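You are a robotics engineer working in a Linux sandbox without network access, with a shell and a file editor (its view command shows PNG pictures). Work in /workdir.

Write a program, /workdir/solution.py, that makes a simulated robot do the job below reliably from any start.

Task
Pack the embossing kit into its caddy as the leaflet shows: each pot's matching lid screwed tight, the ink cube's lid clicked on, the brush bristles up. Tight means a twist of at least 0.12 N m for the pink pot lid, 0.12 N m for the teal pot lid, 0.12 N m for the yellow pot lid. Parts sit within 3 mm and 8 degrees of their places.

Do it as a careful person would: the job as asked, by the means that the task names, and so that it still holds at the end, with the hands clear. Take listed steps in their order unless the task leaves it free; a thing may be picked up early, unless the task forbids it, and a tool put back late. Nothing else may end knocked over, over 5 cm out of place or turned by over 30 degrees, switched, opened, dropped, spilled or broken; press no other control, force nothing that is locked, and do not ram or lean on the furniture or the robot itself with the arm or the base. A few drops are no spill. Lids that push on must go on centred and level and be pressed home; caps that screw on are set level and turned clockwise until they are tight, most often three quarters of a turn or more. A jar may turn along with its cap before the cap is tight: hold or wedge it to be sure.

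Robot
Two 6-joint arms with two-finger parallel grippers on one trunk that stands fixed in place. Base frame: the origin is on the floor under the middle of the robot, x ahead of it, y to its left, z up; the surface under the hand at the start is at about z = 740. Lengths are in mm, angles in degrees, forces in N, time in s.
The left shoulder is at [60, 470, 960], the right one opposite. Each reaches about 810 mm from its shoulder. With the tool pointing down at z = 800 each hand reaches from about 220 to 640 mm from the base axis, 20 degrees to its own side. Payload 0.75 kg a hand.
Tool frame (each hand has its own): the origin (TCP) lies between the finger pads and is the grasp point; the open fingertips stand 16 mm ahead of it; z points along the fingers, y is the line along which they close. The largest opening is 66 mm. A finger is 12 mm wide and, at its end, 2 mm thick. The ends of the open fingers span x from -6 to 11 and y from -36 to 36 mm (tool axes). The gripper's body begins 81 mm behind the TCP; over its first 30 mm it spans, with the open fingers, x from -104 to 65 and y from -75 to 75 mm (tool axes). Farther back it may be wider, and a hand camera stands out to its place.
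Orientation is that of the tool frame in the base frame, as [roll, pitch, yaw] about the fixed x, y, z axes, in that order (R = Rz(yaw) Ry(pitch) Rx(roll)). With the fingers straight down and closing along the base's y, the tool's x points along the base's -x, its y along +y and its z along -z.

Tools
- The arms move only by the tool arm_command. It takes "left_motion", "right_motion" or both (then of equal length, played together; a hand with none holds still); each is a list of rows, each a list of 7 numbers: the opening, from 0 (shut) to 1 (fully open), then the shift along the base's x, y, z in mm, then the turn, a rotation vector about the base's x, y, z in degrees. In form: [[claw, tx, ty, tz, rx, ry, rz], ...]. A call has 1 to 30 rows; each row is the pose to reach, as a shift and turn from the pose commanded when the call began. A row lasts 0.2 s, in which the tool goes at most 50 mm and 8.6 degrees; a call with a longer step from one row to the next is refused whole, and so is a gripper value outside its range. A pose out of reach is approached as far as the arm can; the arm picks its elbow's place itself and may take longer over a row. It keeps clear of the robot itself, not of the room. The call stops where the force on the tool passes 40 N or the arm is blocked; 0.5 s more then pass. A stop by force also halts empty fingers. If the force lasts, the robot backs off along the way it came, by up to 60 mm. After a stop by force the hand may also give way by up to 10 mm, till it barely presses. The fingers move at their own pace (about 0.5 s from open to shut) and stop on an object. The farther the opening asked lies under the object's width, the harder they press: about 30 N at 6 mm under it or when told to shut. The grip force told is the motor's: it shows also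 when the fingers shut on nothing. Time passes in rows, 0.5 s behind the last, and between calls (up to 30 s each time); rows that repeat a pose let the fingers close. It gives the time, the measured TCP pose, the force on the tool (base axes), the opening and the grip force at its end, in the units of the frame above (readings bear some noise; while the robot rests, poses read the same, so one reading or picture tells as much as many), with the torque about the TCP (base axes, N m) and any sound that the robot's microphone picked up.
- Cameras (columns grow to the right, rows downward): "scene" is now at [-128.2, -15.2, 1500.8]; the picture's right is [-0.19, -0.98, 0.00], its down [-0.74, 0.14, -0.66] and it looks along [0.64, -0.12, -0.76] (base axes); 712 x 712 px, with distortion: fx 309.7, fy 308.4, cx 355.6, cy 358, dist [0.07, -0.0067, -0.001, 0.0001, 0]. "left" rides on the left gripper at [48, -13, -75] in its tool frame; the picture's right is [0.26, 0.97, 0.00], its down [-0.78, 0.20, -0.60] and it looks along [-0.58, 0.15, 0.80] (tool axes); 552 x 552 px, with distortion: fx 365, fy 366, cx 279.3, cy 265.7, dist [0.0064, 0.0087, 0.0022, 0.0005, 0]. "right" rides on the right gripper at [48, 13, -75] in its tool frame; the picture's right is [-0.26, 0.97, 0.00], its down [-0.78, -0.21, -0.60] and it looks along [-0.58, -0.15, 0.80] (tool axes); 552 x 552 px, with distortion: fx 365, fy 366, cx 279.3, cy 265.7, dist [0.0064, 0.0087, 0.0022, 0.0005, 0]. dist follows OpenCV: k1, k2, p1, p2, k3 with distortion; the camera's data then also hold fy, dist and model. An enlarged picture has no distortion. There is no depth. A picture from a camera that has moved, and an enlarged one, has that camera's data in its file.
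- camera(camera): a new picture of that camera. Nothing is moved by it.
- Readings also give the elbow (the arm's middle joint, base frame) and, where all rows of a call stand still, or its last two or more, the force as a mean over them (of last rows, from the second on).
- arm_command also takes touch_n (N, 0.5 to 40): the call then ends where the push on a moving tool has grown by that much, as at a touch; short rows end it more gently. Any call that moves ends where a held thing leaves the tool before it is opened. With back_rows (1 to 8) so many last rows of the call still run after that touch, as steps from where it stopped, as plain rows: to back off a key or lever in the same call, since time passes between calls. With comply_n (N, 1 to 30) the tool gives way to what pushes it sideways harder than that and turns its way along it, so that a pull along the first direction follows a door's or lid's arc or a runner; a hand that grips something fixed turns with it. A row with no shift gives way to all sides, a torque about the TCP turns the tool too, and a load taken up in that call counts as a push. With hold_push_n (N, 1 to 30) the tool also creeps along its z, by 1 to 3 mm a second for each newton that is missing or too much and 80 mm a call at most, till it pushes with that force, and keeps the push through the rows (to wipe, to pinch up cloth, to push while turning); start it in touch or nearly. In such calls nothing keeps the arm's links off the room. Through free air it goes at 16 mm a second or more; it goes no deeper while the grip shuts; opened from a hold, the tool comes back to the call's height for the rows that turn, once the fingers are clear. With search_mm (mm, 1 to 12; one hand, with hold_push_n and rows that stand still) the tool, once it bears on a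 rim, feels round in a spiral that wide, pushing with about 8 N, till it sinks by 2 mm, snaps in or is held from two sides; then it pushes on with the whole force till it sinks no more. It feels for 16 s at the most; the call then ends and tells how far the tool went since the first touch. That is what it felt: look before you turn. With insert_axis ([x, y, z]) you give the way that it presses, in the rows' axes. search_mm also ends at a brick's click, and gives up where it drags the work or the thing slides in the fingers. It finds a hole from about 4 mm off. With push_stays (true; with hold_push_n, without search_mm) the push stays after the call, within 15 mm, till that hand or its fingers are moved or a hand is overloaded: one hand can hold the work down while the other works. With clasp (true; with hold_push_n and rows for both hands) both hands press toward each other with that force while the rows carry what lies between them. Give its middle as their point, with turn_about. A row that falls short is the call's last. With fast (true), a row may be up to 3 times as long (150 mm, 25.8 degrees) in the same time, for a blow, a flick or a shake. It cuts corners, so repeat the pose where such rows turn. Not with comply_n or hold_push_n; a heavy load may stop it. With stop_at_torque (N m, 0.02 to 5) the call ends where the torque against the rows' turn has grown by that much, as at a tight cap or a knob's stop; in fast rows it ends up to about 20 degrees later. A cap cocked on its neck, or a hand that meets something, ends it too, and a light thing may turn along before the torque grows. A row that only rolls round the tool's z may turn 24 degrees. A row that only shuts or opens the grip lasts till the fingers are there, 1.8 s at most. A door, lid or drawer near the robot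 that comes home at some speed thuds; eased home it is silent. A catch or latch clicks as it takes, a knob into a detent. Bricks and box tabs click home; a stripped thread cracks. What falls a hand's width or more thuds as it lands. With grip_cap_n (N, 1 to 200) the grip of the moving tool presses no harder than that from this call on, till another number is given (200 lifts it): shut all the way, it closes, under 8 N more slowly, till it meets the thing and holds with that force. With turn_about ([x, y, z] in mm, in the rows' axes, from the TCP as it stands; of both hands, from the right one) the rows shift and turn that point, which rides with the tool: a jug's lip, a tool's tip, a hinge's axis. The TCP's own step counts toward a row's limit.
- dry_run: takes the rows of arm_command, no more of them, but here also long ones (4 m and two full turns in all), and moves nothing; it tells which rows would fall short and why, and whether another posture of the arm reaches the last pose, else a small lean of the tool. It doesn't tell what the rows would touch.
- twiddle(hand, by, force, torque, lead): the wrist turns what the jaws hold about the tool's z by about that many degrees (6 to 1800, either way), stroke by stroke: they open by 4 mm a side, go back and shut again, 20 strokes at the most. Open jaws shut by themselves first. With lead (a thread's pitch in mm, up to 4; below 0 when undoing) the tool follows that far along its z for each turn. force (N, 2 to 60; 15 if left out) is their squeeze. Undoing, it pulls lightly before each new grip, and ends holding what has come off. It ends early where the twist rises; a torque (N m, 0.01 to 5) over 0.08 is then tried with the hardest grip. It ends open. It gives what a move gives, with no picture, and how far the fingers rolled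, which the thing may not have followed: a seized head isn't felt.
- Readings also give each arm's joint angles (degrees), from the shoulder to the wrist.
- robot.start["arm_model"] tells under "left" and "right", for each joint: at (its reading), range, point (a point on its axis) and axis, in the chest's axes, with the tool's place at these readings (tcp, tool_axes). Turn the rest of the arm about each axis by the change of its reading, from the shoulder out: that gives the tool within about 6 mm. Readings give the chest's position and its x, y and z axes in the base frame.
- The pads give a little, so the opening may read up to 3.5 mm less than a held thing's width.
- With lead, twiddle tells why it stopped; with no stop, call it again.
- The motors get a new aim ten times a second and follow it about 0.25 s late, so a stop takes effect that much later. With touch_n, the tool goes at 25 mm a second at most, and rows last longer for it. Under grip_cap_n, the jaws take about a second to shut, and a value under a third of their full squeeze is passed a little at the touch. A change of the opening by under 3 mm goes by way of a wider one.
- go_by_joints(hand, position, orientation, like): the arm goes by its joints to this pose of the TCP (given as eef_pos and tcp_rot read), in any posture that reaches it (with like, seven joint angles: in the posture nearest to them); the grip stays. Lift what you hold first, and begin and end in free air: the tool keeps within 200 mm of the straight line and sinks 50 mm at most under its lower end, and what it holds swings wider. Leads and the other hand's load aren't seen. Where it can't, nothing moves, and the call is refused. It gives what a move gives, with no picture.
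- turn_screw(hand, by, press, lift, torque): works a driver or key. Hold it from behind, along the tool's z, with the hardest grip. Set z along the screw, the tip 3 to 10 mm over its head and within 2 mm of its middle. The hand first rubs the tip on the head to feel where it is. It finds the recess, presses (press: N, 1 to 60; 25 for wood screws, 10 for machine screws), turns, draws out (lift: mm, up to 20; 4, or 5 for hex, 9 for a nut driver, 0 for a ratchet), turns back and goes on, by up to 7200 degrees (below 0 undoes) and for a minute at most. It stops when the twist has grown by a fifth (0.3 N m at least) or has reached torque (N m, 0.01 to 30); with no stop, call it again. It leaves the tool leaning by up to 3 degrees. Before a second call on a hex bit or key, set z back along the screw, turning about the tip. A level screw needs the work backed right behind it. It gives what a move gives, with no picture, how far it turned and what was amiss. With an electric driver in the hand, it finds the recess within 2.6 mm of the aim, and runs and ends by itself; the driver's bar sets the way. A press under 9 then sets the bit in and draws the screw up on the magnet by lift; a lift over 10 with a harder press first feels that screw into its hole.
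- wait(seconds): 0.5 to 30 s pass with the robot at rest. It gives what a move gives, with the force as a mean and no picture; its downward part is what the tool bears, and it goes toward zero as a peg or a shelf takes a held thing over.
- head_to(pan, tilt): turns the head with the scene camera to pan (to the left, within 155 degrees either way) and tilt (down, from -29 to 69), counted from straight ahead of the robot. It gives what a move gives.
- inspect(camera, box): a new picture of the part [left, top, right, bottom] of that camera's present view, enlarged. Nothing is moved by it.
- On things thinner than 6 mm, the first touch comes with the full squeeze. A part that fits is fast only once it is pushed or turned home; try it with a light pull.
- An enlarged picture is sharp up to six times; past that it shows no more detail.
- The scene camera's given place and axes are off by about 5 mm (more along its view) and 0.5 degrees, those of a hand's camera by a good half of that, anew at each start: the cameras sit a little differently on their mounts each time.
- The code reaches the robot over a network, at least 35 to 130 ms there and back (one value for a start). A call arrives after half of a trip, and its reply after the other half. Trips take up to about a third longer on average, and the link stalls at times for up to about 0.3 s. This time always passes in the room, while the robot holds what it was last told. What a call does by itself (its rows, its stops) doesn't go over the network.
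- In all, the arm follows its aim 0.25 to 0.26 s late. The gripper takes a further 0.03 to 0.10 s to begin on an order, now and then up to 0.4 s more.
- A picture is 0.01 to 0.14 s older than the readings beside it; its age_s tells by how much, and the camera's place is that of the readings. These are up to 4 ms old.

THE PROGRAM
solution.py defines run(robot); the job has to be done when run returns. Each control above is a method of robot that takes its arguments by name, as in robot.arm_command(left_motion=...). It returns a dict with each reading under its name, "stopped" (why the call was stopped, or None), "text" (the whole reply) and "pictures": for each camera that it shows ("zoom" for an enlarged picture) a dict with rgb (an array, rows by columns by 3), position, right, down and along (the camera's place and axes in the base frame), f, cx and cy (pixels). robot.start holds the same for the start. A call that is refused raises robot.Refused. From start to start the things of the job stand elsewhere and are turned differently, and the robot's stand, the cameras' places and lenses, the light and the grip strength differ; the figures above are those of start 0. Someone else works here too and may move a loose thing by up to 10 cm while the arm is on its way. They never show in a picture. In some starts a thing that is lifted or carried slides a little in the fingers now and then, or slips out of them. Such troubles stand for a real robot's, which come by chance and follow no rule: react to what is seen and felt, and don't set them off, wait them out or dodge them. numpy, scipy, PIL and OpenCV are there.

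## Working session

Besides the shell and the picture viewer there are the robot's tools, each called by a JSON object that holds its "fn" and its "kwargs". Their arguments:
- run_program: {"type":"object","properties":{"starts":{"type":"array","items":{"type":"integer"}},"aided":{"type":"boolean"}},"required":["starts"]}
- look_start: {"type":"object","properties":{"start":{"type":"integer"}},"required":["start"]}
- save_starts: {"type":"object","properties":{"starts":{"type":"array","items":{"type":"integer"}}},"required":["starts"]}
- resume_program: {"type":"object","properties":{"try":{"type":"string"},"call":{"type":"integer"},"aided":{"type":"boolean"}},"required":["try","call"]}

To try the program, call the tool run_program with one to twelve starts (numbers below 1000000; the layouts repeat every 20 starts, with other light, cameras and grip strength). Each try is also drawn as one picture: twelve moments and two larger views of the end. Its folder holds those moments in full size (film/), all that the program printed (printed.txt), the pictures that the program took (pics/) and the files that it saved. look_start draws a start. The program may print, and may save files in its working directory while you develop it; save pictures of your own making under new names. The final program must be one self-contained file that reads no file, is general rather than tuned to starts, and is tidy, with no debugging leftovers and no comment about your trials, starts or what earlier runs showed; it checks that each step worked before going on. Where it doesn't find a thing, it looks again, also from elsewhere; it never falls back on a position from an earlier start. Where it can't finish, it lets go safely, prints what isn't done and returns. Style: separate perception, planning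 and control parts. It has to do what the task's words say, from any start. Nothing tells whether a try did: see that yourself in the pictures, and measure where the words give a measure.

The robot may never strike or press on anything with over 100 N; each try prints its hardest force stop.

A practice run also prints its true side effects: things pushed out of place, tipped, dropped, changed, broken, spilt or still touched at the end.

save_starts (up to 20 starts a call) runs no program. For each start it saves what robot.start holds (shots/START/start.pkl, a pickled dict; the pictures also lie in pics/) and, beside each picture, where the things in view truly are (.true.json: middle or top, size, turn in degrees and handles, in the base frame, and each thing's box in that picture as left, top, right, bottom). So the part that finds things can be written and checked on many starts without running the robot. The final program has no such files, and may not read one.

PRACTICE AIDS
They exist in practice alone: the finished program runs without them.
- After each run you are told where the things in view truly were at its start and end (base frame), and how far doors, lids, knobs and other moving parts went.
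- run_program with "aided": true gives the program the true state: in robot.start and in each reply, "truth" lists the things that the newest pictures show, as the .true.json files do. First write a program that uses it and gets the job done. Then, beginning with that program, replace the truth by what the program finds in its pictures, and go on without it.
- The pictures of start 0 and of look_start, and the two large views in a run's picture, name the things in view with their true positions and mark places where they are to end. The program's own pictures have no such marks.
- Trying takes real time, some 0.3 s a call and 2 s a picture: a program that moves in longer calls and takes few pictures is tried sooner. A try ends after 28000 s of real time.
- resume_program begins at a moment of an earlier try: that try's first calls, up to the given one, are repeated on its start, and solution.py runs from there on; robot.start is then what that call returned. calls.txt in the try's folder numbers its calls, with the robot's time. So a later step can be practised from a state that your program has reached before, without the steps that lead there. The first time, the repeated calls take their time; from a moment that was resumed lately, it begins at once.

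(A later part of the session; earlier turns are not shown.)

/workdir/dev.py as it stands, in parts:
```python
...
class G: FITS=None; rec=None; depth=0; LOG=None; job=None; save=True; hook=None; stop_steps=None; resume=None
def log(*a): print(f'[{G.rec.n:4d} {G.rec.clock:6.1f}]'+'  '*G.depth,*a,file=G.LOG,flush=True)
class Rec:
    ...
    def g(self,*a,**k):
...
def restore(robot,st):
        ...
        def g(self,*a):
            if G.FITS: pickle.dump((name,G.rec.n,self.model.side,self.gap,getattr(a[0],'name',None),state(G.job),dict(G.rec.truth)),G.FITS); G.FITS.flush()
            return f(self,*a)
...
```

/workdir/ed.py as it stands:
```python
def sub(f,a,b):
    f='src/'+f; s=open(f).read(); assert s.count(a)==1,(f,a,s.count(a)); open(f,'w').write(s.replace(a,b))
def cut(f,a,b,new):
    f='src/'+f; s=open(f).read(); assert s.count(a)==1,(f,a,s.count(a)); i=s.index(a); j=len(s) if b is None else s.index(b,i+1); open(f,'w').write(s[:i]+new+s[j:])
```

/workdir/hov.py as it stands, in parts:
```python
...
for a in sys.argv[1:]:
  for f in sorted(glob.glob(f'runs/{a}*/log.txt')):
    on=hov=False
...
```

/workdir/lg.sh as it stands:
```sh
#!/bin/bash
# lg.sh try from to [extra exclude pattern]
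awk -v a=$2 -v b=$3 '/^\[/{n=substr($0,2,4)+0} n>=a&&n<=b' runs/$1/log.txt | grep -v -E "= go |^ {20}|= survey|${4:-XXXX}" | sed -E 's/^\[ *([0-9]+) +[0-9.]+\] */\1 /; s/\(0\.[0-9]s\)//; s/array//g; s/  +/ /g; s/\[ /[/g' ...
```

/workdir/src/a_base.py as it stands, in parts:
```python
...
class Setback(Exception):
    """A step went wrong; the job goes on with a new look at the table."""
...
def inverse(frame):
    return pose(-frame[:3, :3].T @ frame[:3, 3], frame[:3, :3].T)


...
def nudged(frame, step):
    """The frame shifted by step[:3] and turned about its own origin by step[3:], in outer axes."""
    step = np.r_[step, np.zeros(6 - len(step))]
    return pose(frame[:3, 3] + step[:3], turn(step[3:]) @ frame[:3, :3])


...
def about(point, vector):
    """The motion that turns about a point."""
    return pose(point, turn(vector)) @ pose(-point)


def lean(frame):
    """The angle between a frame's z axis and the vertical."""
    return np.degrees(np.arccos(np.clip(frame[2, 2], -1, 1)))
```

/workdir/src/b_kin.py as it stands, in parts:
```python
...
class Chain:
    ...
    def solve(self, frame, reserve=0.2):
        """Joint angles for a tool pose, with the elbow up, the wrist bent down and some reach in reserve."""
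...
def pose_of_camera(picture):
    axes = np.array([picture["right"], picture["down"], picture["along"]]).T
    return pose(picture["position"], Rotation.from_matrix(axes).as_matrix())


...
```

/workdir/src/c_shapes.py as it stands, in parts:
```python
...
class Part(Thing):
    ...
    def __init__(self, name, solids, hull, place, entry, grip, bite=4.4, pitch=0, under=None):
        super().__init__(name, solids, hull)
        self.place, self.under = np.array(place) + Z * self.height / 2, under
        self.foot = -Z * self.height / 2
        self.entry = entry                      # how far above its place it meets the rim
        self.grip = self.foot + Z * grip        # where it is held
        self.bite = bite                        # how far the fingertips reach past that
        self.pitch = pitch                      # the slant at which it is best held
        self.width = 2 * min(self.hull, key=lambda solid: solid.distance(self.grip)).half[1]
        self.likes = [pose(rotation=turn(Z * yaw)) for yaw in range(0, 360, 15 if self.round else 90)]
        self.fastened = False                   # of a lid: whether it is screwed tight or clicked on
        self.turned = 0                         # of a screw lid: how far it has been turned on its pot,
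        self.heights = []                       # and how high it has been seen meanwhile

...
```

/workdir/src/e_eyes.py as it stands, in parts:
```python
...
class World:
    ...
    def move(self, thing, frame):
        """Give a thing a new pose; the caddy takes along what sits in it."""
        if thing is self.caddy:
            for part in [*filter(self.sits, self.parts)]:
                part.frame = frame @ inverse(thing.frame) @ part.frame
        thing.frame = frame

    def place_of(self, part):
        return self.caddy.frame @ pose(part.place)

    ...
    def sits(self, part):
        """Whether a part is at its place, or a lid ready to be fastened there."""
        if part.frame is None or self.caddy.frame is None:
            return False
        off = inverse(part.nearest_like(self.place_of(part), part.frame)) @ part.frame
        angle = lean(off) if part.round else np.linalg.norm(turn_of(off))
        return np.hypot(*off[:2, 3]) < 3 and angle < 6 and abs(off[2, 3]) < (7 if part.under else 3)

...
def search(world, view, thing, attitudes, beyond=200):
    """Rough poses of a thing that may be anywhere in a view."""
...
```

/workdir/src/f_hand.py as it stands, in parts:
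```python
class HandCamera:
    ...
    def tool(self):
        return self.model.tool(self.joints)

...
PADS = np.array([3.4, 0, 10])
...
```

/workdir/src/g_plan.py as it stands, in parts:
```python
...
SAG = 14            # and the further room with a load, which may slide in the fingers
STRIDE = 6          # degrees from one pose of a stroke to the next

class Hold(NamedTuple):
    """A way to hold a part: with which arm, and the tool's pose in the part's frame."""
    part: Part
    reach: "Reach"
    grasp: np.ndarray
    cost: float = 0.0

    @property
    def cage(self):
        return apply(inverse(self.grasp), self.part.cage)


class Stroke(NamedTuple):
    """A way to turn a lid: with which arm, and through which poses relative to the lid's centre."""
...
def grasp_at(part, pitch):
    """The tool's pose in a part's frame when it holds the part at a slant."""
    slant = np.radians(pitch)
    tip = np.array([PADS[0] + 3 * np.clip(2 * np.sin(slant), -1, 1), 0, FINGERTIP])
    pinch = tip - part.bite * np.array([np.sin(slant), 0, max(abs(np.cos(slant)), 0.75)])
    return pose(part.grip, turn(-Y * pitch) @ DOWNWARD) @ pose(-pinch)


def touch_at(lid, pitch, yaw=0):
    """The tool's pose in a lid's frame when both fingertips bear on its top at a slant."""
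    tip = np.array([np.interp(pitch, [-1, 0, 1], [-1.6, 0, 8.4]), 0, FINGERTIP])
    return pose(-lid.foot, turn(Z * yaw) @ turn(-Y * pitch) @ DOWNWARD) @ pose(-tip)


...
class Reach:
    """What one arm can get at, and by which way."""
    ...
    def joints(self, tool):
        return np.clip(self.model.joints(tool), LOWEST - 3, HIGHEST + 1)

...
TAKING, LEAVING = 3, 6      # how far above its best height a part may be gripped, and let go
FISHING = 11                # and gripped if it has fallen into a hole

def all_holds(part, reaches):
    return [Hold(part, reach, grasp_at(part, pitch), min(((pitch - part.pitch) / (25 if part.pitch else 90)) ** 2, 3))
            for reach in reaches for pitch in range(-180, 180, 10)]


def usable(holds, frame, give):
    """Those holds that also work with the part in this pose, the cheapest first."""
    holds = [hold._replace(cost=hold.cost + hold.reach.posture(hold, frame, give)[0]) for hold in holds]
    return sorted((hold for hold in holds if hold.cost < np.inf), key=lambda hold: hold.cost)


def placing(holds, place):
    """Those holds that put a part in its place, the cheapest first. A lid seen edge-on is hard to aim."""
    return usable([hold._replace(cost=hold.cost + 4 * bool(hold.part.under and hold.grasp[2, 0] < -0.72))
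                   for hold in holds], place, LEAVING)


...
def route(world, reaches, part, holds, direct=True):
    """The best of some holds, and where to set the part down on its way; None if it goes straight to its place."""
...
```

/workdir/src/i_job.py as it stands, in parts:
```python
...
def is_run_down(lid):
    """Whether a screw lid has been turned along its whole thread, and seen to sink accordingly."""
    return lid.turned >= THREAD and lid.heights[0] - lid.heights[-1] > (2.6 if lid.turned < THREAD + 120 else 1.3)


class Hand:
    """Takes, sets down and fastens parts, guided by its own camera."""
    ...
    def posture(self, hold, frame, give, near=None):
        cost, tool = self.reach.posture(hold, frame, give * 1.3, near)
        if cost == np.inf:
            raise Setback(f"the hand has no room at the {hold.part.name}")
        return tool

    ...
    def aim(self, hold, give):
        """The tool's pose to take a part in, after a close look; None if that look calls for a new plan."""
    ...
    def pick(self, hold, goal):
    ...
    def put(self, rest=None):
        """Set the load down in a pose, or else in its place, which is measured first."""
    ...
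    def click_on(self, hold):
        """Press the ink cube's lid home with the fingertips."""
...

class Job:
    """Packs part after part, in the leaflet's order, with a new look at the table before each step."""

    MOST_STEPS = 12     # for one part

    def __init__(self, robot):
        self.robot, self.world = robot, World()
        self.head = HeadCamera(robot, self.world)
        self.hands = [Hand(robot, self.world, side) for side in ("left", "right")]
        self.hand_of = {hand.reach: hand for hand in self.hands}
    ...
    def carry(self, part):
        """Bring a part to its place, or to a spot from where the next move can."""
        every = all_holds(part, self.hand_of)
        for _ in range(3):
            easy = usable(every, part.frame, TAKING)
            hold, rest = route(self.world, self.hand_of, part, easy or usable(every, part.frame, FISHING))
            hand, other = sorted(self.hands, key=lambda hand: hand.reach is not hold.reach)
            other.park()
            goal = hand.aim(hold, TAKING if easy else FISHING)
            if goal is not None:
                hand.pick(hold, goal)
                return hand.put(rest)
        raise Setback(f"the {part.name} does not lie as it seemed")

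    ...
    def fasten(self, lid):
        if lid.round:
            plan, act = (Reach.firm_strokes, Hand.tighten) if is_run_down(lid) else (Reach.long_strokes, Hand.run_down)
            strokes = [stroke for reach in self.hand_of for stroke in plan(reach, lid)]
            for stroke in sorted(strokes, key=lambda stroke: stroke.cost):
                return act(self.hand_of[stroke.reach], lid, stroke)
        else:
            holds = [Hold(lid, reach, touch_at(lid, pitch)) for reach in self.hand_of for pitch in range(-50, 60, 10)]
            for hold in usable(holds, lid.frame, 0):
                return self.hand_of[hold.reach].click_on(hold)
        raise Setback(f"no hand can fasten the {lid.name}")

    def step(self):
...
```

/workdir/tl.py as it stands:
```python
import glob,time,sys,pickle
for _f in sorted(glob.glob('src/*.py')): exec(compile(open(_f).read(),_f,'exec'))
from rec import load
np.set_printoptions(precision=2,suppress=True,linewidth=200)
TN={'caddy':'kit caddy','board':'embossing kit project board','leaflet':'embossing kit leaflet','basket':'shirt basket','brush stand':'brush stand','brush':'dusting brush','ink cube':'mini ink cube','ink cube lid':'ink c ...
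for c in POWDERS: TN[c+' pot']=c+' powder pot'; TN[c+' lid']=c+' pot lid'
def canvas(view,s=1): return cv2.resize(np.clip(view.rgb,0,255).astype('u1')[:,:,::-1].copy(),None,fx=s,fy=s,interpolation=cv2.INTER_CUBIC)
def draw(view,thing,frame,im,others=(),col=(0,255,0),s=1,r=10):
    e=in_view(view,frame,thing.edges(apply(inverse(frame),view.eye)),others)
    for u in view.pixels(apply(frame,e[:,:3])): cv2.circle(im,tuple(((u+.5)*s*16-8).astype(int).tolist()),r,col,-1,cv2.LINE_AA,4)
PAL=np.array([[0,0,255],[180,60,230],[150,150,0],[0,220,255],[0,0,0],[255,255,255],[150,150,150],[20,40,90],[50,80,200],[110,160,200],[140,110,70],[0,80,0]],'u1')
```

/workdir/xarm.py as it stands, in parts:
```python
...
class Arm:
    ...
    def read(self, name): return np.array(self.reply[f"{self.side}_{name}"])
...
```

```bash
cd /workdir && W=200 ./lg.sh 059_start103 610 690 | head -80; W=200 ./lg.sh 057_start83 615 670 | head -50; ls runs/058_start103; ls runs/058_start103/pics | wc -l; tail -5 runs/058_start103/calls.txt | cut -c1-300
```

```text
610 = grasp_on change [2.8 0.1 5.6 -0.1 -5.2 0.1] sup [0.87, 0.87, 0.87, 0.43, 0.39, 0.87, 0.87] at [500.9 -35.7 869. ] lean 5.1 ERR [1.7 -0.1 1. ] tilt 5 
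610 = measure ink cube sup 0.62 like 0.87 shown 0.64 doubt 0.00 at [497.9 6.3 770.2] lean 0.0 ERR [0.6 -0.6 0.2] tilt 0 
610 hover right <[497.9 6.3 784. ] lean 0> <[498.3 4.8 796.3] lean 149> 17
612 = grasp_on change [0.2 -0. -0.2 -0.2 0. 0. ] sup [0.44, 0.8, 0.8, 0.8, 0.31, 0.8, 0.25] at [496.2 5.5 798.1] lean 0.9 ERR [-1.2 0.1 0.1] tilt 1 
614 = lower (12,) left 10.3 miss [0.14 -0.67 10.31] turn [-0.3 0.4 -0. ] F [-12.8 -10. 1.9] 
616 = home_in miss [-0.22 0.01 9.41] 
619 = lower () left 1.5 miss [0.97 -0.37 1.47] turn [-0.3 0.1 0. ] F [-19.1 -18.9 8.4] 
620 >> ['heard: snap']
620 = press 4.0 at [499.1 5.9 778.2] F [7.3 4.7 9.9] M [-0.04 0.13 0.06] q [43. 66. 34. 18. 64. -54.] 
622 = grip gap 53.7 force 0.1 
623 = let_go true (([499., 10., 784.]), -89.0, 0) in caddy [-35.61 -34.38 24. ] rel 270.0 turned 0 
623 STEP
628 carry brush
628 aim right Hold(brush,right,pitch -50,cost 4.4) 3
630 = measure brush sup 0.88 like 0.82 shown 0.85 doubt 0.00 at [472.9 -322.2 804.4] lean 0.2 ERR [0. 1.4 1.3] tilt 0 
630 pick right Hold(brush,right,pitch -50,cost 4.4) <[475.1 -329.1 833. ] lean 130>
631 = home_in miss [-0.08 -0.52 13.74] 
636 = lower () left 0.2 miss [0.01 -0.15 0.22] turn [-0.2 0.3 0.1] F [-7.6 -0.5 4.4] 
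636 = come_down miss [0.1 -0.1 0.2 -0.2 0.3 0.1] 
637 = grip gap 13.2 force 27.1 
639 = grasp_on change [0.9 0.2 -1.8 -0.2 0.6 0.3] sup [0.94, 0.9, 0.94, 0.92, 0.94, 0.92, 0.85] at [472.3 -323.4 824.4] lean 1.8 ERR [-0.1 1. 1.3] tilt 1 
639 put right None
641 = grasp_on change [0.1 -0. 0. 0. -0. 0. ] sup [0.94, 0.94, 0.94, 0.94, 0.94, 0.94, 0.84] at [472.1 11.5 861.6] lean 0.3 ERR [-0.2 0.1 -0.4] tilt 1 
641 = measure caddy sup 0.90 like 0.95 shown 0.11 doubt 0.00 at [465.4 41.2 759.9] lean 0.0 yaw 91.8 TRUE (([464., 45., 760.]), 91.0, 0) 
641 hover right <[496.2 112.2 805.4] lean 0> <[495. 105.7 833.9] lean 130> 25
643 = grasp_on change [0. -0. 0.1 -0. 0.3 0.1] sup [0.95, 0.95, 0.95, 0.96, 0.96, 0.96, 0.86] at [496. 111.9 828.9] lean 0.7 ERR [-0.7 0.5 0. ] tilt 0 
644 = lower (20,) left 17.1 miss [-1.87 -0.62 17.09] turn [-0.4 0.4 0.1] F [-9.9 -10.5 5.1] 
649 = home_in miss [-0.3 -0.83 18.34] 
652 = lower () left 13.6 miss [0.3 1.54 13.59] turn [0.1 0.4 -0.5] F [2.4 0.8 9.2] 
653 = press 3.0 at [494.8 113.1 768.9] F [-6.5 -7.8 7.4] M [0.16 0.27 0.17] q [48. 64. 38. 35. 37. -51.] 
655 = lower () left 12.8 miss [1.08 2.18 12.83] turn [-0.3 -0.5 0.1] F [-14.1 -13.8 10.7] 
655 !! put the brush does not go in
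655 STEP
657 carry_on right
663 = grasp_on change [-1.1 -0. -0.3 0. -1. 0. ] sup [0.92, 0.89, 0.95, 0.95, 0.95, 0.95, 0.86] at [474.2 -322.6 831.4] lean 0.8 ERR [0.5 1.3 1.5] tilt 1 
663 put right None
665 = grasp_on change [0.1 0. -0.6 0.1 -1.3 -0. ] sup [0.94, 0.86, 0.94, 0.92, 0.92, 0.92, 0.81] at [472.5 11.9 864.9] lean 1.3 ERR [0. 0. -0.1] tilt 2 
665 = measure caddy sup 0.89 like 1.00 shown 0.11 doubt 0.00 at [465.5 41.2 759.9] lean 0.0 yaw 91.8 TRUE (([465., 45., 760.]), 91.0, 0) 
665 hover right <[496.3 112.2 805.4] lean 0> <[495.2 105.7 833. ] lean 130> 25
667 = grasp_on change [0.2 0. -0.1 0. 0. 0. ] sup [0.95, 0.95, 0.96, 0.96, 0.96, 0.96, 0.86] at [495.6 112.1 830.9] lean 0.3 ERR [-1.6 -0.1 -0. ] tilt 0 
668 = lower (20,) left 13.9 miss [-1.72 -1.63 13.87] turn [-0.8 0.6 -0.1] F [-10.7 -12.3 3.1] 
673 = home_in miss [0.35 0.09 17.16] 
676 = lower () left 0.6 miss [-1.9 -2.03 0.59] turn [-1. 1. 0.] F [-9.9 -13.4 4.1] 
678 = grip gap 27.1 force 0.1 
679 = let_go true (([495., 115., 805.]), 50.0, 0) in caddy [70.45 -32.23 45. ] 
679 STEP
686 put_back left
686 put_back right
618 = lower () left 1.7 miss [0.73 0.82 1.71] turn [-0. 0.8 0. ] F [-7.5 -10.9 7.8] 
619 >> ['heard: snap']
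619 = press 4.0 at [496.7 6.4 778.3] F [10.9 17.8 9.2] M [-0.14 0.02 -0.13] q [56. 63. 41. -30. 61. 65.] 
621 = grip gap 53.9 force 0.1 
622 = let_go true (([493., 11., 784.]), -179.0, 0) in caddy [-35. -34. 24.] rel 90.0 turned 0 
622 STEP
629 carry brush
629 aim right Hold(brush,right,pitch -50,cost 4.1) 3
631 = measure brush sup 0.88 like 0.83 shown 0.85 doubt 0.00 at [472.8 -322.5 803.8] lean 0.2 ERR [0.7 2.5 0.9] tilt 0 
631 pick right Hold(brush,right,pitch -50,cost 4.1) <[475.3 -329.3 832.4] lean 130>
633 = home_in miss [0.42 -0.66 11.76] 
637 = lower () left -0.0 miss [1.62 -0.39 -0.04] turn [0.6 -0.1 -0. ] F [-1.8 0.3 4.3] 
637 = come_down miss [1.6 -0.5 -0.1 0.6 -0.1 -0. ] 
638 = grip gap 12.8 force 33.0 
640 = grasp_on change [0.8 0.1 -0.5 -0.3 1.2 0.2] sup [0.93, 0.93, 0.93, 0.92, 0.95, 0.93, 0.85] at [473.4 -323.6 823.5] lean 1.6 ERR [-0.4 1.9 0.6] tilt 0 
640 put right None
642 = grasp_on change [0.2 -0. 0. 0. -0.5 -0. ] sup [0.91, 0.92, 0.92, 0.93, 0.93, 0.9, 0.81] at [468.8 10.2 858.5] lean 0.5 ERR [-0.6 0.7 -0.5] tilt 1 
642 = measure caddy sup 0.92 like 1.00 shown 0.10 doubt 0.00 at [462.4 41.9 759.8] lean 0.0 yaw 90.2 TRUE (([459., 46., 760.]), 90.0, 0) 
642 hover right <[495.2 112.1 805.3] lean 0> <[493.4 104. 834. ] lean 128> 25
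644 = grasp_on change [-0.1 0.1 0.3 0. -0.3 0. ] sup [0.94, 0.94, 0.94, 0.95, 0.95, 0.95, 0.83] at [494.8 110.6 828.2] lean 0.1 ERR [-0.4 -0.6 -0.5] tilt 0 
646 = lower (20,) left 16.3 miss [-0.75 -0.85 16.32] turn [0.2 -0. 0.2] F [-7.6 -8.4 3.5] 
648 = home_in miss [-0.52 0.12 18.98] 
651 = lower () left -0.2 miss [0.22 -0.73 -0.17] turn [0.2 -0. 0.1] F [-9.6 -10.5 5.1] 
653 = grip gap 26.8 force 0.0 
654 = let_go true (([492., 116., 805.]), 57.0, 0) in caddy [70. -33. 45.] 
654 STEP
661 put_back left
661 put_back right
calls.txt
film
film.png
pics
printed.txt
solution.py
552
1223 2042.1 s arm_command
1224 2048.0 s arm_command
1225 2048.1 s inspect
1226 2048.2 s inspect
1227 2048.3 s inspect
```

```bash
cd /workdir && ls runs/058_start103/pics | sed -n 190,330p | grep png | tr '\n' ' '; cat runs/058_start103/pics/$(ls runs/058_start103/pics | grep right.json | tail -1); cat mont.py; cat t19.py
```

```text
1252_right.png 1254_right.png 1256_zoom.png 1257_zoom.png 1258_zoom.png 1259_right.png 1261_right.png 1286_zoom.png 1287_zoom.png 1288_zoom.png 130_left.png 133_left.png 135_left.png 155_zoom.png 156_zoom.png 157_zoom.png 159_left.png 161_zoom.png 162_zoom.png 163_zoom.png 166_left.png 175_left.png 178_left.png 180_left.png 200_zoom.png 201_zoom.png 202_zoom.png 206_right.png 215_right.png 217_right.png 220_right.png 239_zoom.png 240_zoom.png 241_zoom.png 244_right.png 262_right.png 279_right.png 282_zoom.png 283_zoom.png 284_zoom.png 286_right.png 301_right.png 315_right.png 328_right.png 331_zoom.png 332_zoom.png 333_zoom.png 335_right.png 349_right.png 353_right.png 355_right.png 371_zoom.png 372_zoom.png 373_zoom.png 377_left.png 393_left.png 410_left.png 414_zoom.png 415_zoom.png 416_zoom.png 418_left.png 434_left.png 450_left.png 465_left.png 468_zoom.png 469_zoom.png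 470_zoom.png 473_right.png 488_right.png 490_right.png 492_right.png {"position": [463.0, -400.3, 886.7], "right": [-0.9781, 0.1548, 0.1393], "down": [0.1823, 0.3127, 0.9322], "along": [0.1007, 0.9371, -0.3341], "f": 365.0, "cx": 279.3, "cy": 265.7, "fy": 366.0, "dist": [0.0064, 0.0087, 0.0022, 0.0005, 0], "model": "radial", "age_s": 0.033}import sys,cv2,numpy as np
# usage: mont.py out cols size files...
out,cols,size=sys.argv[1],int(sys.argv[2]),int(sys.argv[3])
ims=[]
for f in sys.argv[4:]:
    im=cv2.imread(f)
    s=size/max(im.shape[:2]); im=cv2.resize(im,None,fx=s,fy=s,interpolation=cv2.INTER_AREA if s<1 else cv2.INTER_CUBIC)
    c=np.zeros((size,size,3),np.uint8); c[:im.shape[0],:im.shape[1]]=im[:size,:size]
    cv2.putText(c,f.split('/')[-1][:-4],(3,14),0,0.5,(0,0,255),1)
    ims.append(c)
while len(ims)%cols: ims.append(ims[0]*0)
cv2.imwrite(out,np.vstack([np.hstack(ims[i:i+cols]) for i in range(0,len(ims),cols)]))
"""t19.py try:state : offline routes for fallen parts"""
import os; os.environ['OMP_NUM_THREADS']='1'
exec(open('replay.py').read())
from multiprocessing import Pool
G.LOG=open('/dev/null','w'); G.save=False
def pitch(g): return round(np.degrees(np.arctan2(g[2,0],-g[2,2])))
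def one(a):
    d,name,tip,seed=a; rng=np.random.default_rng(seed)
    n=sorted(int(f.split('_')[-1][:-4]) for f in glob.glob(f'runs/{d}/state_*.pkl'))[1]
    st=pickle.load(open(f'runs/{d}/state_{n}.pkl','rb'))
    class Rb: start=st['replies'][0]
    job=restore(Rb,st); w=job.world; RS=list(job.hand_of)
    for p in w.parts:
        if p.name==name: break
        p.frame=w.place_of(p)
    p.frame=None
    while True:
        s=w.board.frame[:3,3]+rng.uniform(-1,1,3)*[170,350,0]; s[2]=w.ground(s[None],p)[0]
        f=p.resting(s,turn(Z*rng.uniform(0,360))@turn(Y*tip))
        if w.distance(apply(f,p.cage)).min()>-0.1 and w.bears(p,f): break
    p.frame=f; o=[f'{d[-2:]} {name} {tip} at {f[:3,3].round()}']; t0=time.time()
    try:
        for _ in range(6):
            e=all_holds(p,RS); give=TAKING if usable(e,p.frame,TAKING) else FISHING
            h,rest=route(w,RS,p,usable(e,p.frame,give)); r=h.reach
            a=r.posture(h,p.frame,give)[1]; q=r.viewpoint(a,apply(p.frame,p.grip),0,66); r.path(r.parked,q,66); r.path(q,r.joints(raised(a,14)),66)
            p.frame=None; b=r.posture(h,w.place_of(p) if rest is None else rest,LEAVING)[1]
            o.append('%s%d(%.1f;%d/%d)>%s'%(h.reach.model.side[0].upper(),pitch(h.grasp),h.cost,180-lean(a),180-lean(b),'place' if rest is None else round(lean(rest))))
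            r.path(r.joints(raised(a,24)),r.joints(raised(b,p.entry+10)),p.width,h,24)
            p.frame=rest
            if rest is None: break
        else: o.append('LOOP')
    except Setback as e: o.append('FAIL '+str(e))
    return ' '.join([*o,'%.0fs'%(time.time()-t0)])
if __name__=='__main__':
    D=[x.split('/')[1] for x in sorted(glob.glob('runs/047*'))]; N=int(sys.argv[1])
    K=[(n,t) for n,t in[('teal pot',180),('teal lid',180),('teal lid',90),('ink cube',180),('ink cube',90),('ink cube lid',180),('brush',90)] if len(sys.argv)<3 or n in sys.argv[2:]]
    with Pool(2) as p:
        for o in p.imap(one,[(D[(i+j)%len(D)],n,t,i+10*j) for j,(n,t) in enumerate(K) for i in range(N)]): print(o,flush=True)
```

View /workdir/runs/058_start103/film.png

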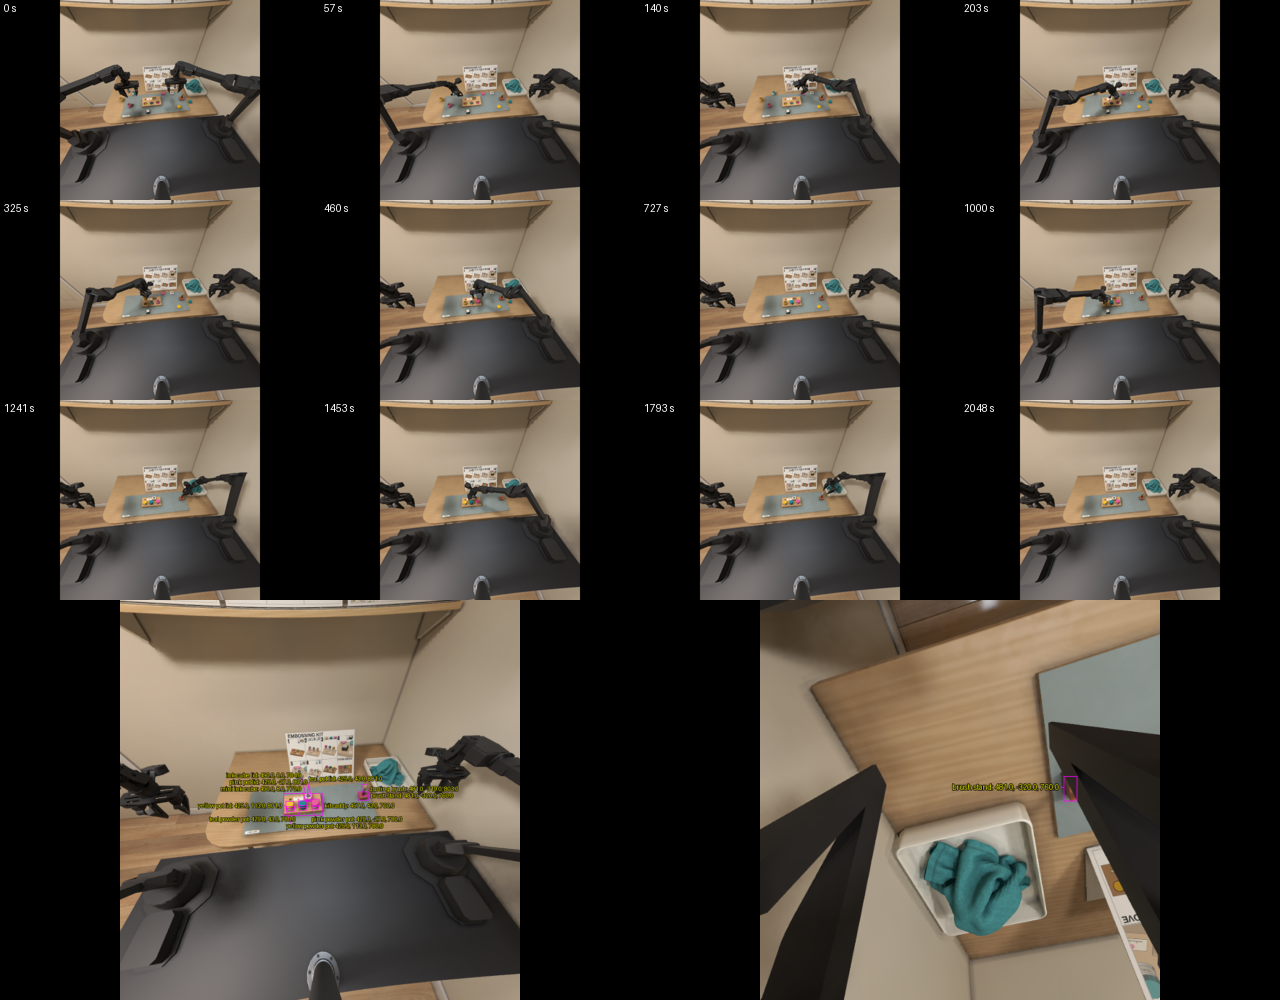

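```bash
cd /workdir && cat replay.py | head -40; cat > t21.py <<'EOF'
import os; os.environ['OMP_NUM_THREADS']='1'
exec(open('replay.py').read())
import json
G.LOG=open('/dev/null','w'); G.save=False
def pitch(g): return round(np.degrees(np.arctan2(g[2,0],-g[2,2])))
def load(d,n):
    st=pickle.load(open(f'runs/{d}/state_{n}.pkl','rb'))
    class Rb: start=st['replies'][0]
    return restore(Rb,st)
job=load('059_start103',623); w=job.world; RS=list(job.hand_of); m=RS[1].model
fs=sorted(glob.glob('runs/058_start103/pics/*_right.json'),key=lambda f:int(f.split('/')[-1].split('_')[0]))
for f in fs:
    n=int(f.split('/')[-1].split('_')[0])
    if n>660 and n<1000:
        t=pose_of_camera(json.load(open(f)))@inverse(m.mount); q=m.chain.solve(t); t=m.tool(q)
        print(n,t[:3,3].round(),round(180-lean(t)),q.round())
for dx in (0,-7):
    w.move(w.caddy,nudged(w.caddy.frame,[dx,dx/7]))
    p=w.brush
    for pt in range(-60,-15,3):
        h=Hold(p,RS[1],grasp_at(p,pt)); c,t=RS[1].posture(h,w.place_of(p),LEAVING); c0=RS[1].posture(h,p.frame,TAKING)[0]
        print(dx,pt,round(c0,2),round(c,2),m.joints(t).round())
EOF
python t21.py
```

```text
"""offline replay of a recorded try up to a call; then G.job is the program's state"""
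exec(open('tl.py').read())
exec(compile(open('dev.py').read(),'dev.py','exec'))
class Done(BaseException): pass
class Replay:
    class Refused(Exception): pass
    def __init__(s,calls,first,last): s.calls=calls; s.n=first; s.last=last; s.start=next(c[2] for c in calls[first::-1] if 'left_tcp_rot' in c[2])
    def __getattr__(s,name):
        def call(**kw):
            s.n+=1
            if s.n>s.last or s.n>=len(s.calls): raise Done()
            n,k,r=s.calls[s.n]
            while n!=name and n=='arm_command': s.n+=1; G.rec.n+=1; n,k,r=s.calls[s.n]
            if n!=name:
                if name=='arm_command': s.n-=1; G.rec.n-=1; return next(c[2] for c in s.calls[s.n::-1] if c[0] in('arm_command','start'))
                print('DIVERGED at',s.n,n,name); raise Done()
            if 'refused' in r: raise s.Refused(r['refused'])
            return r
        return call
_inst=False
def replay(d,last,first=None,out=None):
    """run from the last saved state at or before first (default: before last) up to call last"""
    global _inst
    if not _inst: instrument(); _inst=True
    calls=load(d); G.save=False; G.LOG=out or open('/dev/null','w'); G.depth=0
    ns=sorted(int(f.split('_')[-1][:-4]) for f in glob.glob(f'runs/{d}/state_*.pkl'))
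    first=max(n for n in ns if n<=(last-1 if first is None else first))
    rec=Rec(Replay(calls,first,last)); rec.n=first
    for c in calls[:first+1]:
        for t in c[2].get('truth',[]): rec.truth[t['name']]=t
    G.job=restore(rec,pickle.load(open(f'runs/{d}/state_{first}.pkl','rb'))) if first else Job(rec)
    try: G.job.run()
    except Done: pass
    return G.job
667 [ 583. -227.  787.] 30 [ 18.  48.  74.  33.  46. -79.]
669 [451.   2. 889.] 30 [ 60.  49.  51. -31.  65.  67.]
671 [490.   3. 811.] 29 [ 56.  61.  43. -30.  61.  66.]
692 [ 477. -356.  866.] 40 [   0.   28.   99.   40.   67. -121.]
702 [ 475. -327.  854.] 40 [   4.   28.  101.   43.   62. -120.]
704 [460.  61. 869.] 40 [ 53.  47.  63.   7.  30. -14.]
709 [ 476. -328.  861.] 40 [   4.   28.  101.   43.   63. -120.]
711 [463.  62. 869.] 39 [ 53.  48.  61.   7.  32. -14.]
716 [ 476. -328.  860.] 40 [   4.   28.  101.   43.   63. -120.]
718 [ 475. -325.  859.] 38 [   5.   26.  104.   43.   58. -115.]
747 [ 483. -354.  865.] 40 [   1.   31.   93.   37.   73. -123.]
757 [ 476. -326.  857.] 40 [   4.   31.   96.   40.   68. -123.]
759 [460.  59. 868.] 41 [ 53.  46.  65.   8.  28. -15.]
764 [ 476. -327.  860.] 39 [   4.   30.   96.   39.   69. -122.]
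766 [ 475. -326.  861.] 38 [   5.   26.  103.   43.   59. -115.]
794 [ 483. -355.  866.] 40 [   1.   32.   92.   36.   74. -124.]
803 [ 477. -326.  854.] 39 [   5.   32.   95.   39.   69. -123.]
805 [460.  60. 868.] 41 [ 53.  46.  65.   7.  28. -14.]
810 [ 478. -325.  859.] 39 [   5.   31.   95.   39.   69. -122.]
812 [ 476. -323.  858.] 37 [   5.   26.  103.   42.   58. -114.]
814 [ 475. -325.  858.] 41 [   4.   27.  104.   47.   59. -119.]
838 [ 484. -352.  866.] 40 [   1.   31.   93.   37.   72. -124.]
850 [ 475. -324.  853.] 39 [   5.   31.   96.   39.   68. -122.]
852 [443.  26. 902.] 44 [ 52.  35.  80.  14.  22. -22.]
854 [488. 106. 859.] 41 [ 53.  63.  33.   5.  43. -11.]
872 [ 476. -325.  858.] 39 [   5.   31.   95.   39.   69. -121.]
875 [461.  59. 868.] 41 [ 53.  46.  65.   8.  28. -15.]
880 [ 477. -326.  857.] 39 [   5.   31.   95.   39.   69. -121.]
882 [ 477. -322.  858.] 36 [   6.   26.  103.   41.   57. -112.]
909 [ 478. -357.  867.] 40 [  -0.   26.  102.   43.   63. -118.]
920 [ 479. -326.  855.] 40 [   4.   27.  103.   45.   59. -117.]
922 [463.  62. 868.] 39 [ 53.  48.  61.   6.  32. -14.]
928 [ 478. -327.  859.] 40 [   4.   27.  102.   44.   60. -116.]
930 [445.  31. 907.] 41 [ 52.  37.  75.   8.  28. -16.]
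935 [ 478. -326.  861.] 40 [   4.   26.  103.   44.   60. -116.]
937 [ 477. -325.  861.] 37 [   5.   26.  103.   43.   58. -114.]
962 [ 486. -353.  866.] 40 [   1.   32.   92.   37.   74. -124.]
973 [ 479. -325.  855.] 40 [   5.   32.   94.   39.   70. -122.]
975 [461.  59. 868.] 41 [ 53.  46.  64.   8.  29. -15.]
980 [ 478. -324.  860.] 40 [   5.   32.   93.   38.   71. -121.]
983 [ 479. -323.  859.] 37 [   5.   26.  103.   42.   58. -113.]
0 -60 1.87 3.18 [ 62.  62.  53. -74.  26. -94.]
0 -57 1.69 2.67 [  61.   62.   51.  -64.   27. -105.]
0 -54 1.52 2.34 [  61.   62.   48.  -54.   30. -114.]
0 -51 1.36 2.19 [  61.   63.   44.  -46.   33. -123.]
0 -48 1.2 2.34 [  60.   65.   39.  -39.   37. -130.]
0 -45 1.06 3.09 [  56.   62.   44.  -16.   30. -161.]
0 -42 0.93 4.18 [  56.   64.   38.  -13.   37. -164.]
0 -39 0.8 11.58 [  56.   68.   29.  -11.   45. -167.]
0 -36 0.68 inf [ 60.  70.  25. -23. 115. -36.]
0 -33 0.58 inf [ 59.  70.  25. -21. 113. -35.]
0 -30 0.48 inf [ 59.  69.  25. -20. 111. -35.]
0 -27 0.38 inf [ 59.  69.  25. -18. 109. -35.]
0 -24 0.3 inf [ 58.  68.  25. -16. 106. -35.]
0 -21 0.22 inf [ 58.  68.  25. -15. 104. -35.]
0 -18 0.16 inf [ 57.  68.  25. -13. 102. -35.]
-7 -60 1.87 3.13 [ 62.  61.  55. -76.  26. -91.]
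-7 -57 1.69 2.63 [  62.   61.   53.  -66.   27. -102.]
-7 -54 1.52 2.28 [  62.   61.   50.  -56.   29. -111.]
-7 -51 1.36 2.06 [  61.   62.   47.  -48.   32. -120.]
-7 -48 1.2 2.0 [  61.   63.   43.  -40.   36. -128.]
-7 -45 1.06 2.22 [ 49.  65.  38.  28.  39. 136.]
-7 -42 0.93 3.27 [  57.   62.   42.  -14.   35. -163.]
-7 -39 0.8 5.22 [  57.   65.   34.  -12.   42. -165.]
-7 -36 0.68 inf [ 60.  70.  25. -23. 115. -35.]
-7 -33 0.58 inf [ 60.  70.  25. -21. 113. -35.]
-7 -30 0.48 inf [ 59.  69.  25. -20. 111. -35.]
-7 -27 0.38 inf [ 59.  69.  25. -18. 109. -35.]
-7 -24 0.3 inf [ 59.  68.  25. -16. 107. -35.]
-7 -21 0.22 inf [ 58.  68.  25. -15. 104. -35.]
-7 -18 0.16 inf [ 58.  68.  25. -13. 102. -35.]
```

```bash
cd /workdir && cat > t22.py <<'EOF'
"""t22.py out tries.. : offline plans at every saved state that was followed by a carry"""
import os; os.environ['OMP_NUM_THREADS']='1'
exec(open('replay.py').read())
from multiprocessing import Pool
G.LOG=open('/dev/null','w'); G.save=False
def pitch(g): return -round(np.degrees(np.arctan2(g[2,0],-g[2,2])))
def one(d):
    ns=sorted(int(f.split('_')[-1][:-4]) for f in glob.glob(f'runs/{d}/state_*.pkl'))
    st=pickle.load(open(f'runs/{d}/state_{ns[1]}.pkl','rb'))
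    class Rb: start=st['replies'][0]
    job=restore(Rb,st); w=job.world; RS=list(job.hand_of); out=[]; t0=time.time()
    for p in w.parts:
        o=[d[4:],p.name]
        try:
            for _ in range(4):
                if p.frame is None or w.sits(p): break
                h,rest=route(w,RS,p,usable(all_holds(p,RS),p.frame,TAKING)); r=h.reach
                b=r.posture(h,w.place_of(p) if rest is None else rest,LEAVING)[1]; q=r.model.joints(b)
                o.append('%s%d>%s (%.1f q3 %d)'%(r.model.side[0].upper(),pitch(h.grasp),'place' if rest is None else round(lean(rest)),h.cost,q[2]))
                p.frame=rest
        except Setback as e: o.append('FAIL '+str(e))
        p.frame=w.place_of(p); out.append(' '.join(o))
    return out,time.time()-t0
if __name__=='__main__':
    D=[x.split('/')[1] for a in sys.argv[2:] for x in sorted(glob.glob(f'runs/{a}*'))]
    with Pool(2) as p: R=p.map(one,D)
    open(sys.argv[1],'w').write('\n'.join(l for o,_ in R for l in o)+'\n'); print([round(t) for _,t in R])
EOF
nproc; time python t22.py /tmp/old.txt 056 057 059; awk '{q=$NF+0; if (q>0 && q<42) print}' /tmp/old.txt
```

```text
2
[3, 3, 3, 3, 2, 2, 3, 3, 2, 2, 3, 3, 3, 4, 2, 4, 3, 2, 2, 5, 2, 4]
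start77 teal lid R10>place (0.9 q3 39)
start77 ink cube lid R-20>place (1.5 q3 40)
start80 yellow lid L20>place (1.2 q3 39)
start81 yellow lid R40>place (3.9 q3 36)
start83 yellow lid R30>place (2.1 q3 40)
start83 brush R40>place (3.5 q3 34)
start86 yellow pot L20>place (1.3 q3 38)
start86 teal lid R0>place (0.6 q3 41)
start90 yellow pot L20>place (1.1 q3 41)
start92 pink lid R20>place (1.5 q3 37)
start92 ink cube L20>place (2.9 q3 37)
start99 teal lid R20>place (1.1 q3 41)
start103 yellow lid R30>place (2.2 q3 39)
start103 brush R40>place (3.9 q3 33)
real	0m34.930s
user	1m4.953s
sys	0m0.231s
```

```bash
cd /workdir && cat > /tmp/e.py <<'EOF'
from ed import *
sub('c_shapes.py','''        self.fastened = False                   # of a lid''','''        self.mishaps = Counter()                # how often each way of handling it has gone wrong
        self.fastened = False                   # of a lid''')
sub('g_plan.py','''    cost: float = 0.0

    @property
    def cage(self):''','''    cost: float = 0.0

    @property
    def kind(self):
        return self.reach, self.grasp.tobytes()

    @property
    def cage(self):''')
sub('g_plan.py','''def all_holds(part, reaches):
    return [Hold(part, reach, grasp_at(part, pitch), min(((pitch - part.pitch) / (25 if part.pitch else 90)) ** 2, 3))
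            for reach in reaches for pitch in range(-180, 180, 10)]
''','''def all_holds(part, reaches):
    """The ways to hold a part; those at a bad slant and those that have gone wrong before cost more."""
    holds = [Hold(part, reach, grasp_at(part, pitch), min(((pitch - part.pitch) / (25 if part.pitch else 90)) ** 2, 3))
             for reach in reaches for pitch in range(-180, 180, 10)]
    return [hold._replace(cost=hold.cost + part.mishaps[hold.kind] ** 2 / 2) for hold in holds]
''')
sub('g_plan.py','''    """Those holds that put a part in its place, the cheapest first. A lid seen edge-on is hard to aim."""
    return usable([hold._replace(cost=hold.cost + 4 * bool(hold.part.under and hold.grasp[2, 0] < -0.72))
                   for hold in holds], place, LEAVING)
''','''    """Those holds that put a part in its place, the cheapest first, with their risks counted in."""
    def with_risks(hold):
        lid_seen_edge_on = hold.part.under is not None and hold.grasp[2, 0] < -0.72
        pivoted = [hold._replace(grasp=hold.grasp @ about(PADS, Y * angle)) for angle in (-PIVOT, PIVOT)]
        return hold._replace(cost=hold.cost + 4 * lid_seen_edge_on + 2 * (len(usable(pivoted, place, LEAVING)) < 2))

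    return sorted(map(with_risks, usable(holds, place, LEAVING)), key=lambda hold: hold.cost)
''')
sub('g_plan.py','''STRIDE = 6  ''','''PIVOT = 6           # degrees by which a load may well turn in the fingers
STRIDE = 6  ''')
sub('i_job.py','''            goal = hand.aim(hold, TAKING if easy else FISHING)
            if goal is not None:
                hand.pick(hold, goal)
                return hand.put(rest)
''','''            with noting_mishaps(part, hold.kind):
                goal = hand.aim(hold, TAKING if easy else FISHING)
                if goal is not None:
                    hand.pick(hold, goal)
                    return hand.put(rest)
''')
sub('i_job.py','''        if lid.round:
            plan, act = (Reach.firm_strokes, Hand.tighten) if is_run_down(lid) else (Reach.long_strokes, Hand.run_down)
            strokes = [stroke for reach in self.hand_of for stroke in plan(reach, lid)]
            for stroke in sorted(strokes, key=lambda stroke: stroke.cost):
                return act(self.hand_of[stroke.reach], lid, stroke)
        else:
            holds = [Hold(lid, reach, touch_at(lid, pitch)) for reach in self.hand_of for pitch in range(-50, 60, 10)]
            for hold in usable(holds, lid.frame, 0):
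                return self.hand_of[hold.reach].click_on(hold)
        raise Setback(f"no hand can fasten the {lid.name}")
''','''        """Screw or click a lid on; a way that has gone wrong twice is given up for the next best."""
        if lid.round:
            plan, act = (Reach.firm_strokes, Hand.tighten) if is_run_down(lid) else (Reach.long_strokes, Hand.run_down)
            ways = sorted((stroke for reach in self.hand_of for stroke in plan(reach, lid)), key=lambda way: way.cost)
        else:
            holds = [Hold(lid, reach, touch_at(lid, pitch)) for reach in self.hand_of for pitch in range(-50, 60, 10)]
            ways, act = usable(holds, lid.frame, 0), Hand.click_on
        if not ways:
            raise Setback(f"no hand can fasten the {lid.name}")
        way = ways[lid.mishaps[act] // 2 % len(ways)]
        with noting_mishaps(lid, act):
            act(self.hand_of[way.reach], lid, way)
''')
sub('i_job.py','''class Job:
''','''@contextlib.contextmanager
def noting_mishaps(part, way):
    """Count a setback against the way in which a part is being handled."""
    part.mishaps[way] += 1
    yield
    part.mishaps[way] -= 1


class Job:
''')
EOF
PYTHONPATH=. python /tmp/e.py && python t22.py /tmp/new.txt 056 057 059; diff /tmp/old.txt /tmp/new.txt | grep '^[<>]'; echo; awk '{q=$NF+0; if (q>0 && q<42) print}' /tmp/new.txt; grep -c . /tmp/new.txt; grep -E '>(0|90|180)|FAIL' /tmp/new.txt
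```

```text
[5, 5, 6, 5, 4, 5, 5, 6, 5, 4, 5, 5, 4, 6, 4, 5, 5, 6, 4, 6, 4, 6]
< start77 teal lid R10>place (0.9 q3 39)
> start77 teal lid R20>place (1.0 q3 60)
< start77 ink cube lid R-20>place (1.5 q3 40)
> start77 ink cube lid R-30>place (1.6 q3 55)
< start80 yellow lid L20>place (1.2 q3 39)
> start80 yellow lid L30>place (1.5 q3 58)
< start85 ink cube L20>place (2.3 q3 44)
> start85 ink cube L0>0 (0.1 q3 90) R10>place (1.1 q3 96)
< start81 yellow lid R40>place (3.9 q3 36)
> start81 yellow lid R0>0 (0.1 q3 96) L30>place (1.5 q3 68)
< start81 brush R30>place (1.4 q3 44)
> start81 brush R40>place (2.3 q3 53)
< start83 yellow lid R30>place (2.1 q3 40)
> start83 yellow lid R-40>place (2.7 q3 53)
< start83 brush R40>place (3.5 q3 34)
> start83 brush R50>place (4.0 q3 45)
< start84 yellow pot L10>place (0.4 q3 44)
> start84 yellow pot L20>place (0.7 q3 63)
< start86 yellow pot L20>place (1.3 q3 38)
> start86 yellow pot L30>place (1.3 q3 57)
< start86 yellow lid R10>place (0.6 q3 44)
> start86 yellow lid R20>place (0.9 q3 63)
< start89 teal pot L20>place (0.9 q3 45)
> start89 teal pot L-20>place (1.2 q3 45)
< start90 yellow pot L20>place (1.1 q3 41)
> start90 yellow pot L30>place (1.4 q3 53)
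< start91 yellow pot L40>place (2.9 q3 42)
> start91 yellow pot L0>0 (0.0 q3 88) R30>place (1.3 q3 59)
< start92 teal pot L40>place (2.8 q3 44)
> start92 teal pot L0>0 (0.0 q3 94) R30>place (1.3 q3 67)
< start92 pink lid R20>place (1.5 q3 37)
< start92 teal lid R10>place (1.0 q3 46)
> start92 pink lid R30>place (1.6 q3 56)
> start92 teal lid R-10>place (1.0 q3 45)
< start92 ink cube L20>place (2.9 q3 37)
> start92 ink cube L30>place (3.4 q3 41)
< start93 ink cube L-20>place (2.0 q3 43)
> start93 ink cube L30>place (2.5 q3 56)
< start99 teal pot L20>0 (0.7 q3 54) R20>place (0.9 q3 42)
< start99 yellow pot L20>0 (0.6 q3 54) R10>place (0.4 q3 43)
> start99 teal pot L20>0 (0.7 q3 54) R30>place (1.3 q3 57)
> start99 yellow pot L20>0 (0.6 q3 54) R20>place (0.6 q3 62)
< start99 teal lid R20>place (1.1 q3 41)
> start99 teal lid R30>place (1.5 q3 60)
< start103 yellow lid R30>place (2.2 q3 39)
> start103 yellow lid R-40>place (2.7 q3 52)
< start103 brush R40>place (3.9 q3 33)
> start103 brush R50>place (4.1 q3 44)

start86 teal lid R0>place (0.6 q3 41)
start92 ink cube L30>place (3.4 q3 41)
198
start74 ink cube L0>0 (0.1 q3 71) R10>place (1.0 q3 65)
start77 ink cube L0>0 (0.0 q3 78) R30>place (2.2 q3 53)
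start82 ink cube L0>0 (0.0 q3 71) R0>place (0.8 q3 71)
start85 ink cube L0>0 (0.1 q3 90) R10>place (1.1 q3 96)
start81 yellow lid R0>0 (0.1 q3 96) L30>place (1.5 q3 68)
start84 ink cube R30>0 (1.4 q3 84) R0>place (0.8 q3 64)
start86 ink cube L0>0 (0.1 q3 77) R20>place (1.6 q3 54)
start88 yellow pot L0>0 (0.0 q3 71) R10>place (0.2 q3 60)
start90 pink lid R20>0 (0.6 q3 63) L10>place (0.5 q3 52)
start91 yellow pot L0>0 (0.0 q3 88) R30>place (1.3 q3 59)
start91 ink cube lid R20>0 (1.1 q3 62) L10>place (0.5 q3 50)
start92 teal pot L0>0 (0.0 q3 94) R30>place (1.3 q3 67)
start99 teal pot L20>0 (0.7 q3 54) R30>place (1.3 q3 57)
start99 yellow pot L20>0 (0.6 q3 54) R20>place (0.6 q3 62)
start108 yellow pot L0>0 (0.1 q3 57) R10>place (0.2 q3 60)
```

```bash
cd /workdir && cat > t23.py <<'EOF'
"""t23.py tries: outcome of direct puts by kind and pitch (grasp_at sign)"""
import sys,re,glob,collections
S=collections.defaultdict(collections.Counter)
for a in sys.argv[1:]:
  for f in sorted(glob.glob(f'runs/{a}*/log.txt')):
    cur=None; direct=False
    for l in open(f):
        m=re.search(r'pick \w+ Hold\(([\w ]+),\w+,pitch (-?\d+)',l)
        if m: cur=(re.sub('pink |teal |yellow ','',m[1]),-int(m[2]))
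        if re.search(r'put \w+ None',l): direct=True
        if direct and '!!' in l:
            S[cur][re.sub(r'.*!! \w+ ','',l.strip()).split()[-2]]+=1; direct=False
        if direct and 'let_go' in l: S[cur]['ok']+=1; direct=False
for k in sorted(S): print(k,dict(S[k]))
EOF
python t23.py 044 045 046 047 056 057 059
```

```text
('brush', 20) {'ok': 32, 'go': 1}
('brush', 30) {'ok': 4, 'the': 1}
('brush', 40) {'go': 1, 'the': 6, 'ok': 5}
('brush', 50) {'ok': 2, 'go': 1}
('ink cube', -30) {'ok': 4}
('ink cube', -20) {'ok': 5}
('ink cube', -10) {'ok': 1}
('ink cube', 0) {'ok': 13}
('ink cube', 10) {'ok': 2}
('ink cube', 20) {'ok': 11, 'ink': 2}
('ink cube', 30) {'ok': 6}
('ink cube lid', -30) {'ok': 1}
('ink cube lid', -20) {'ok': 2}
('ink cube lid', -10) {'ok': 9}
('ink cube lid', 0) {'ok': 12}
('ink cube lid', 10) {'go': 1, 'ok': 5}
('ink cube lid', 20) {'ok': 8}
('ink cube lid', 30) {'ok': 4}
('lid', -40) {'ok': 1}
('lid', -30) {'ok': 3}
('lid', -20) {'ok': 3}
('lid', -10) {'it': 9, 'ok': 9}
('lid', 0) {'ok': 37}
('lid', 10) {'ok': 17}
('lid', 20) {'ok': 39}
('lid', 30) {'ok': 17, 'go': 3}
('lid', 40) {'yellow': 1, 'ok': 2}
('pot', -40) {'ok': 4}
('pot', -10) {'ok': 1}
('pot', 0) {'ok': 28, 'not': 1, 'the': 1}
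('pot', 10) {'ok': 29}
('pot', 20) {'ok': 35}
('pot', 30) {'ok': 15}
('pot', 40) {'ok': 15, 'go': 3}
('pot', 50) {'ok': 1}
('pot', 60) {'ok': 1}
```

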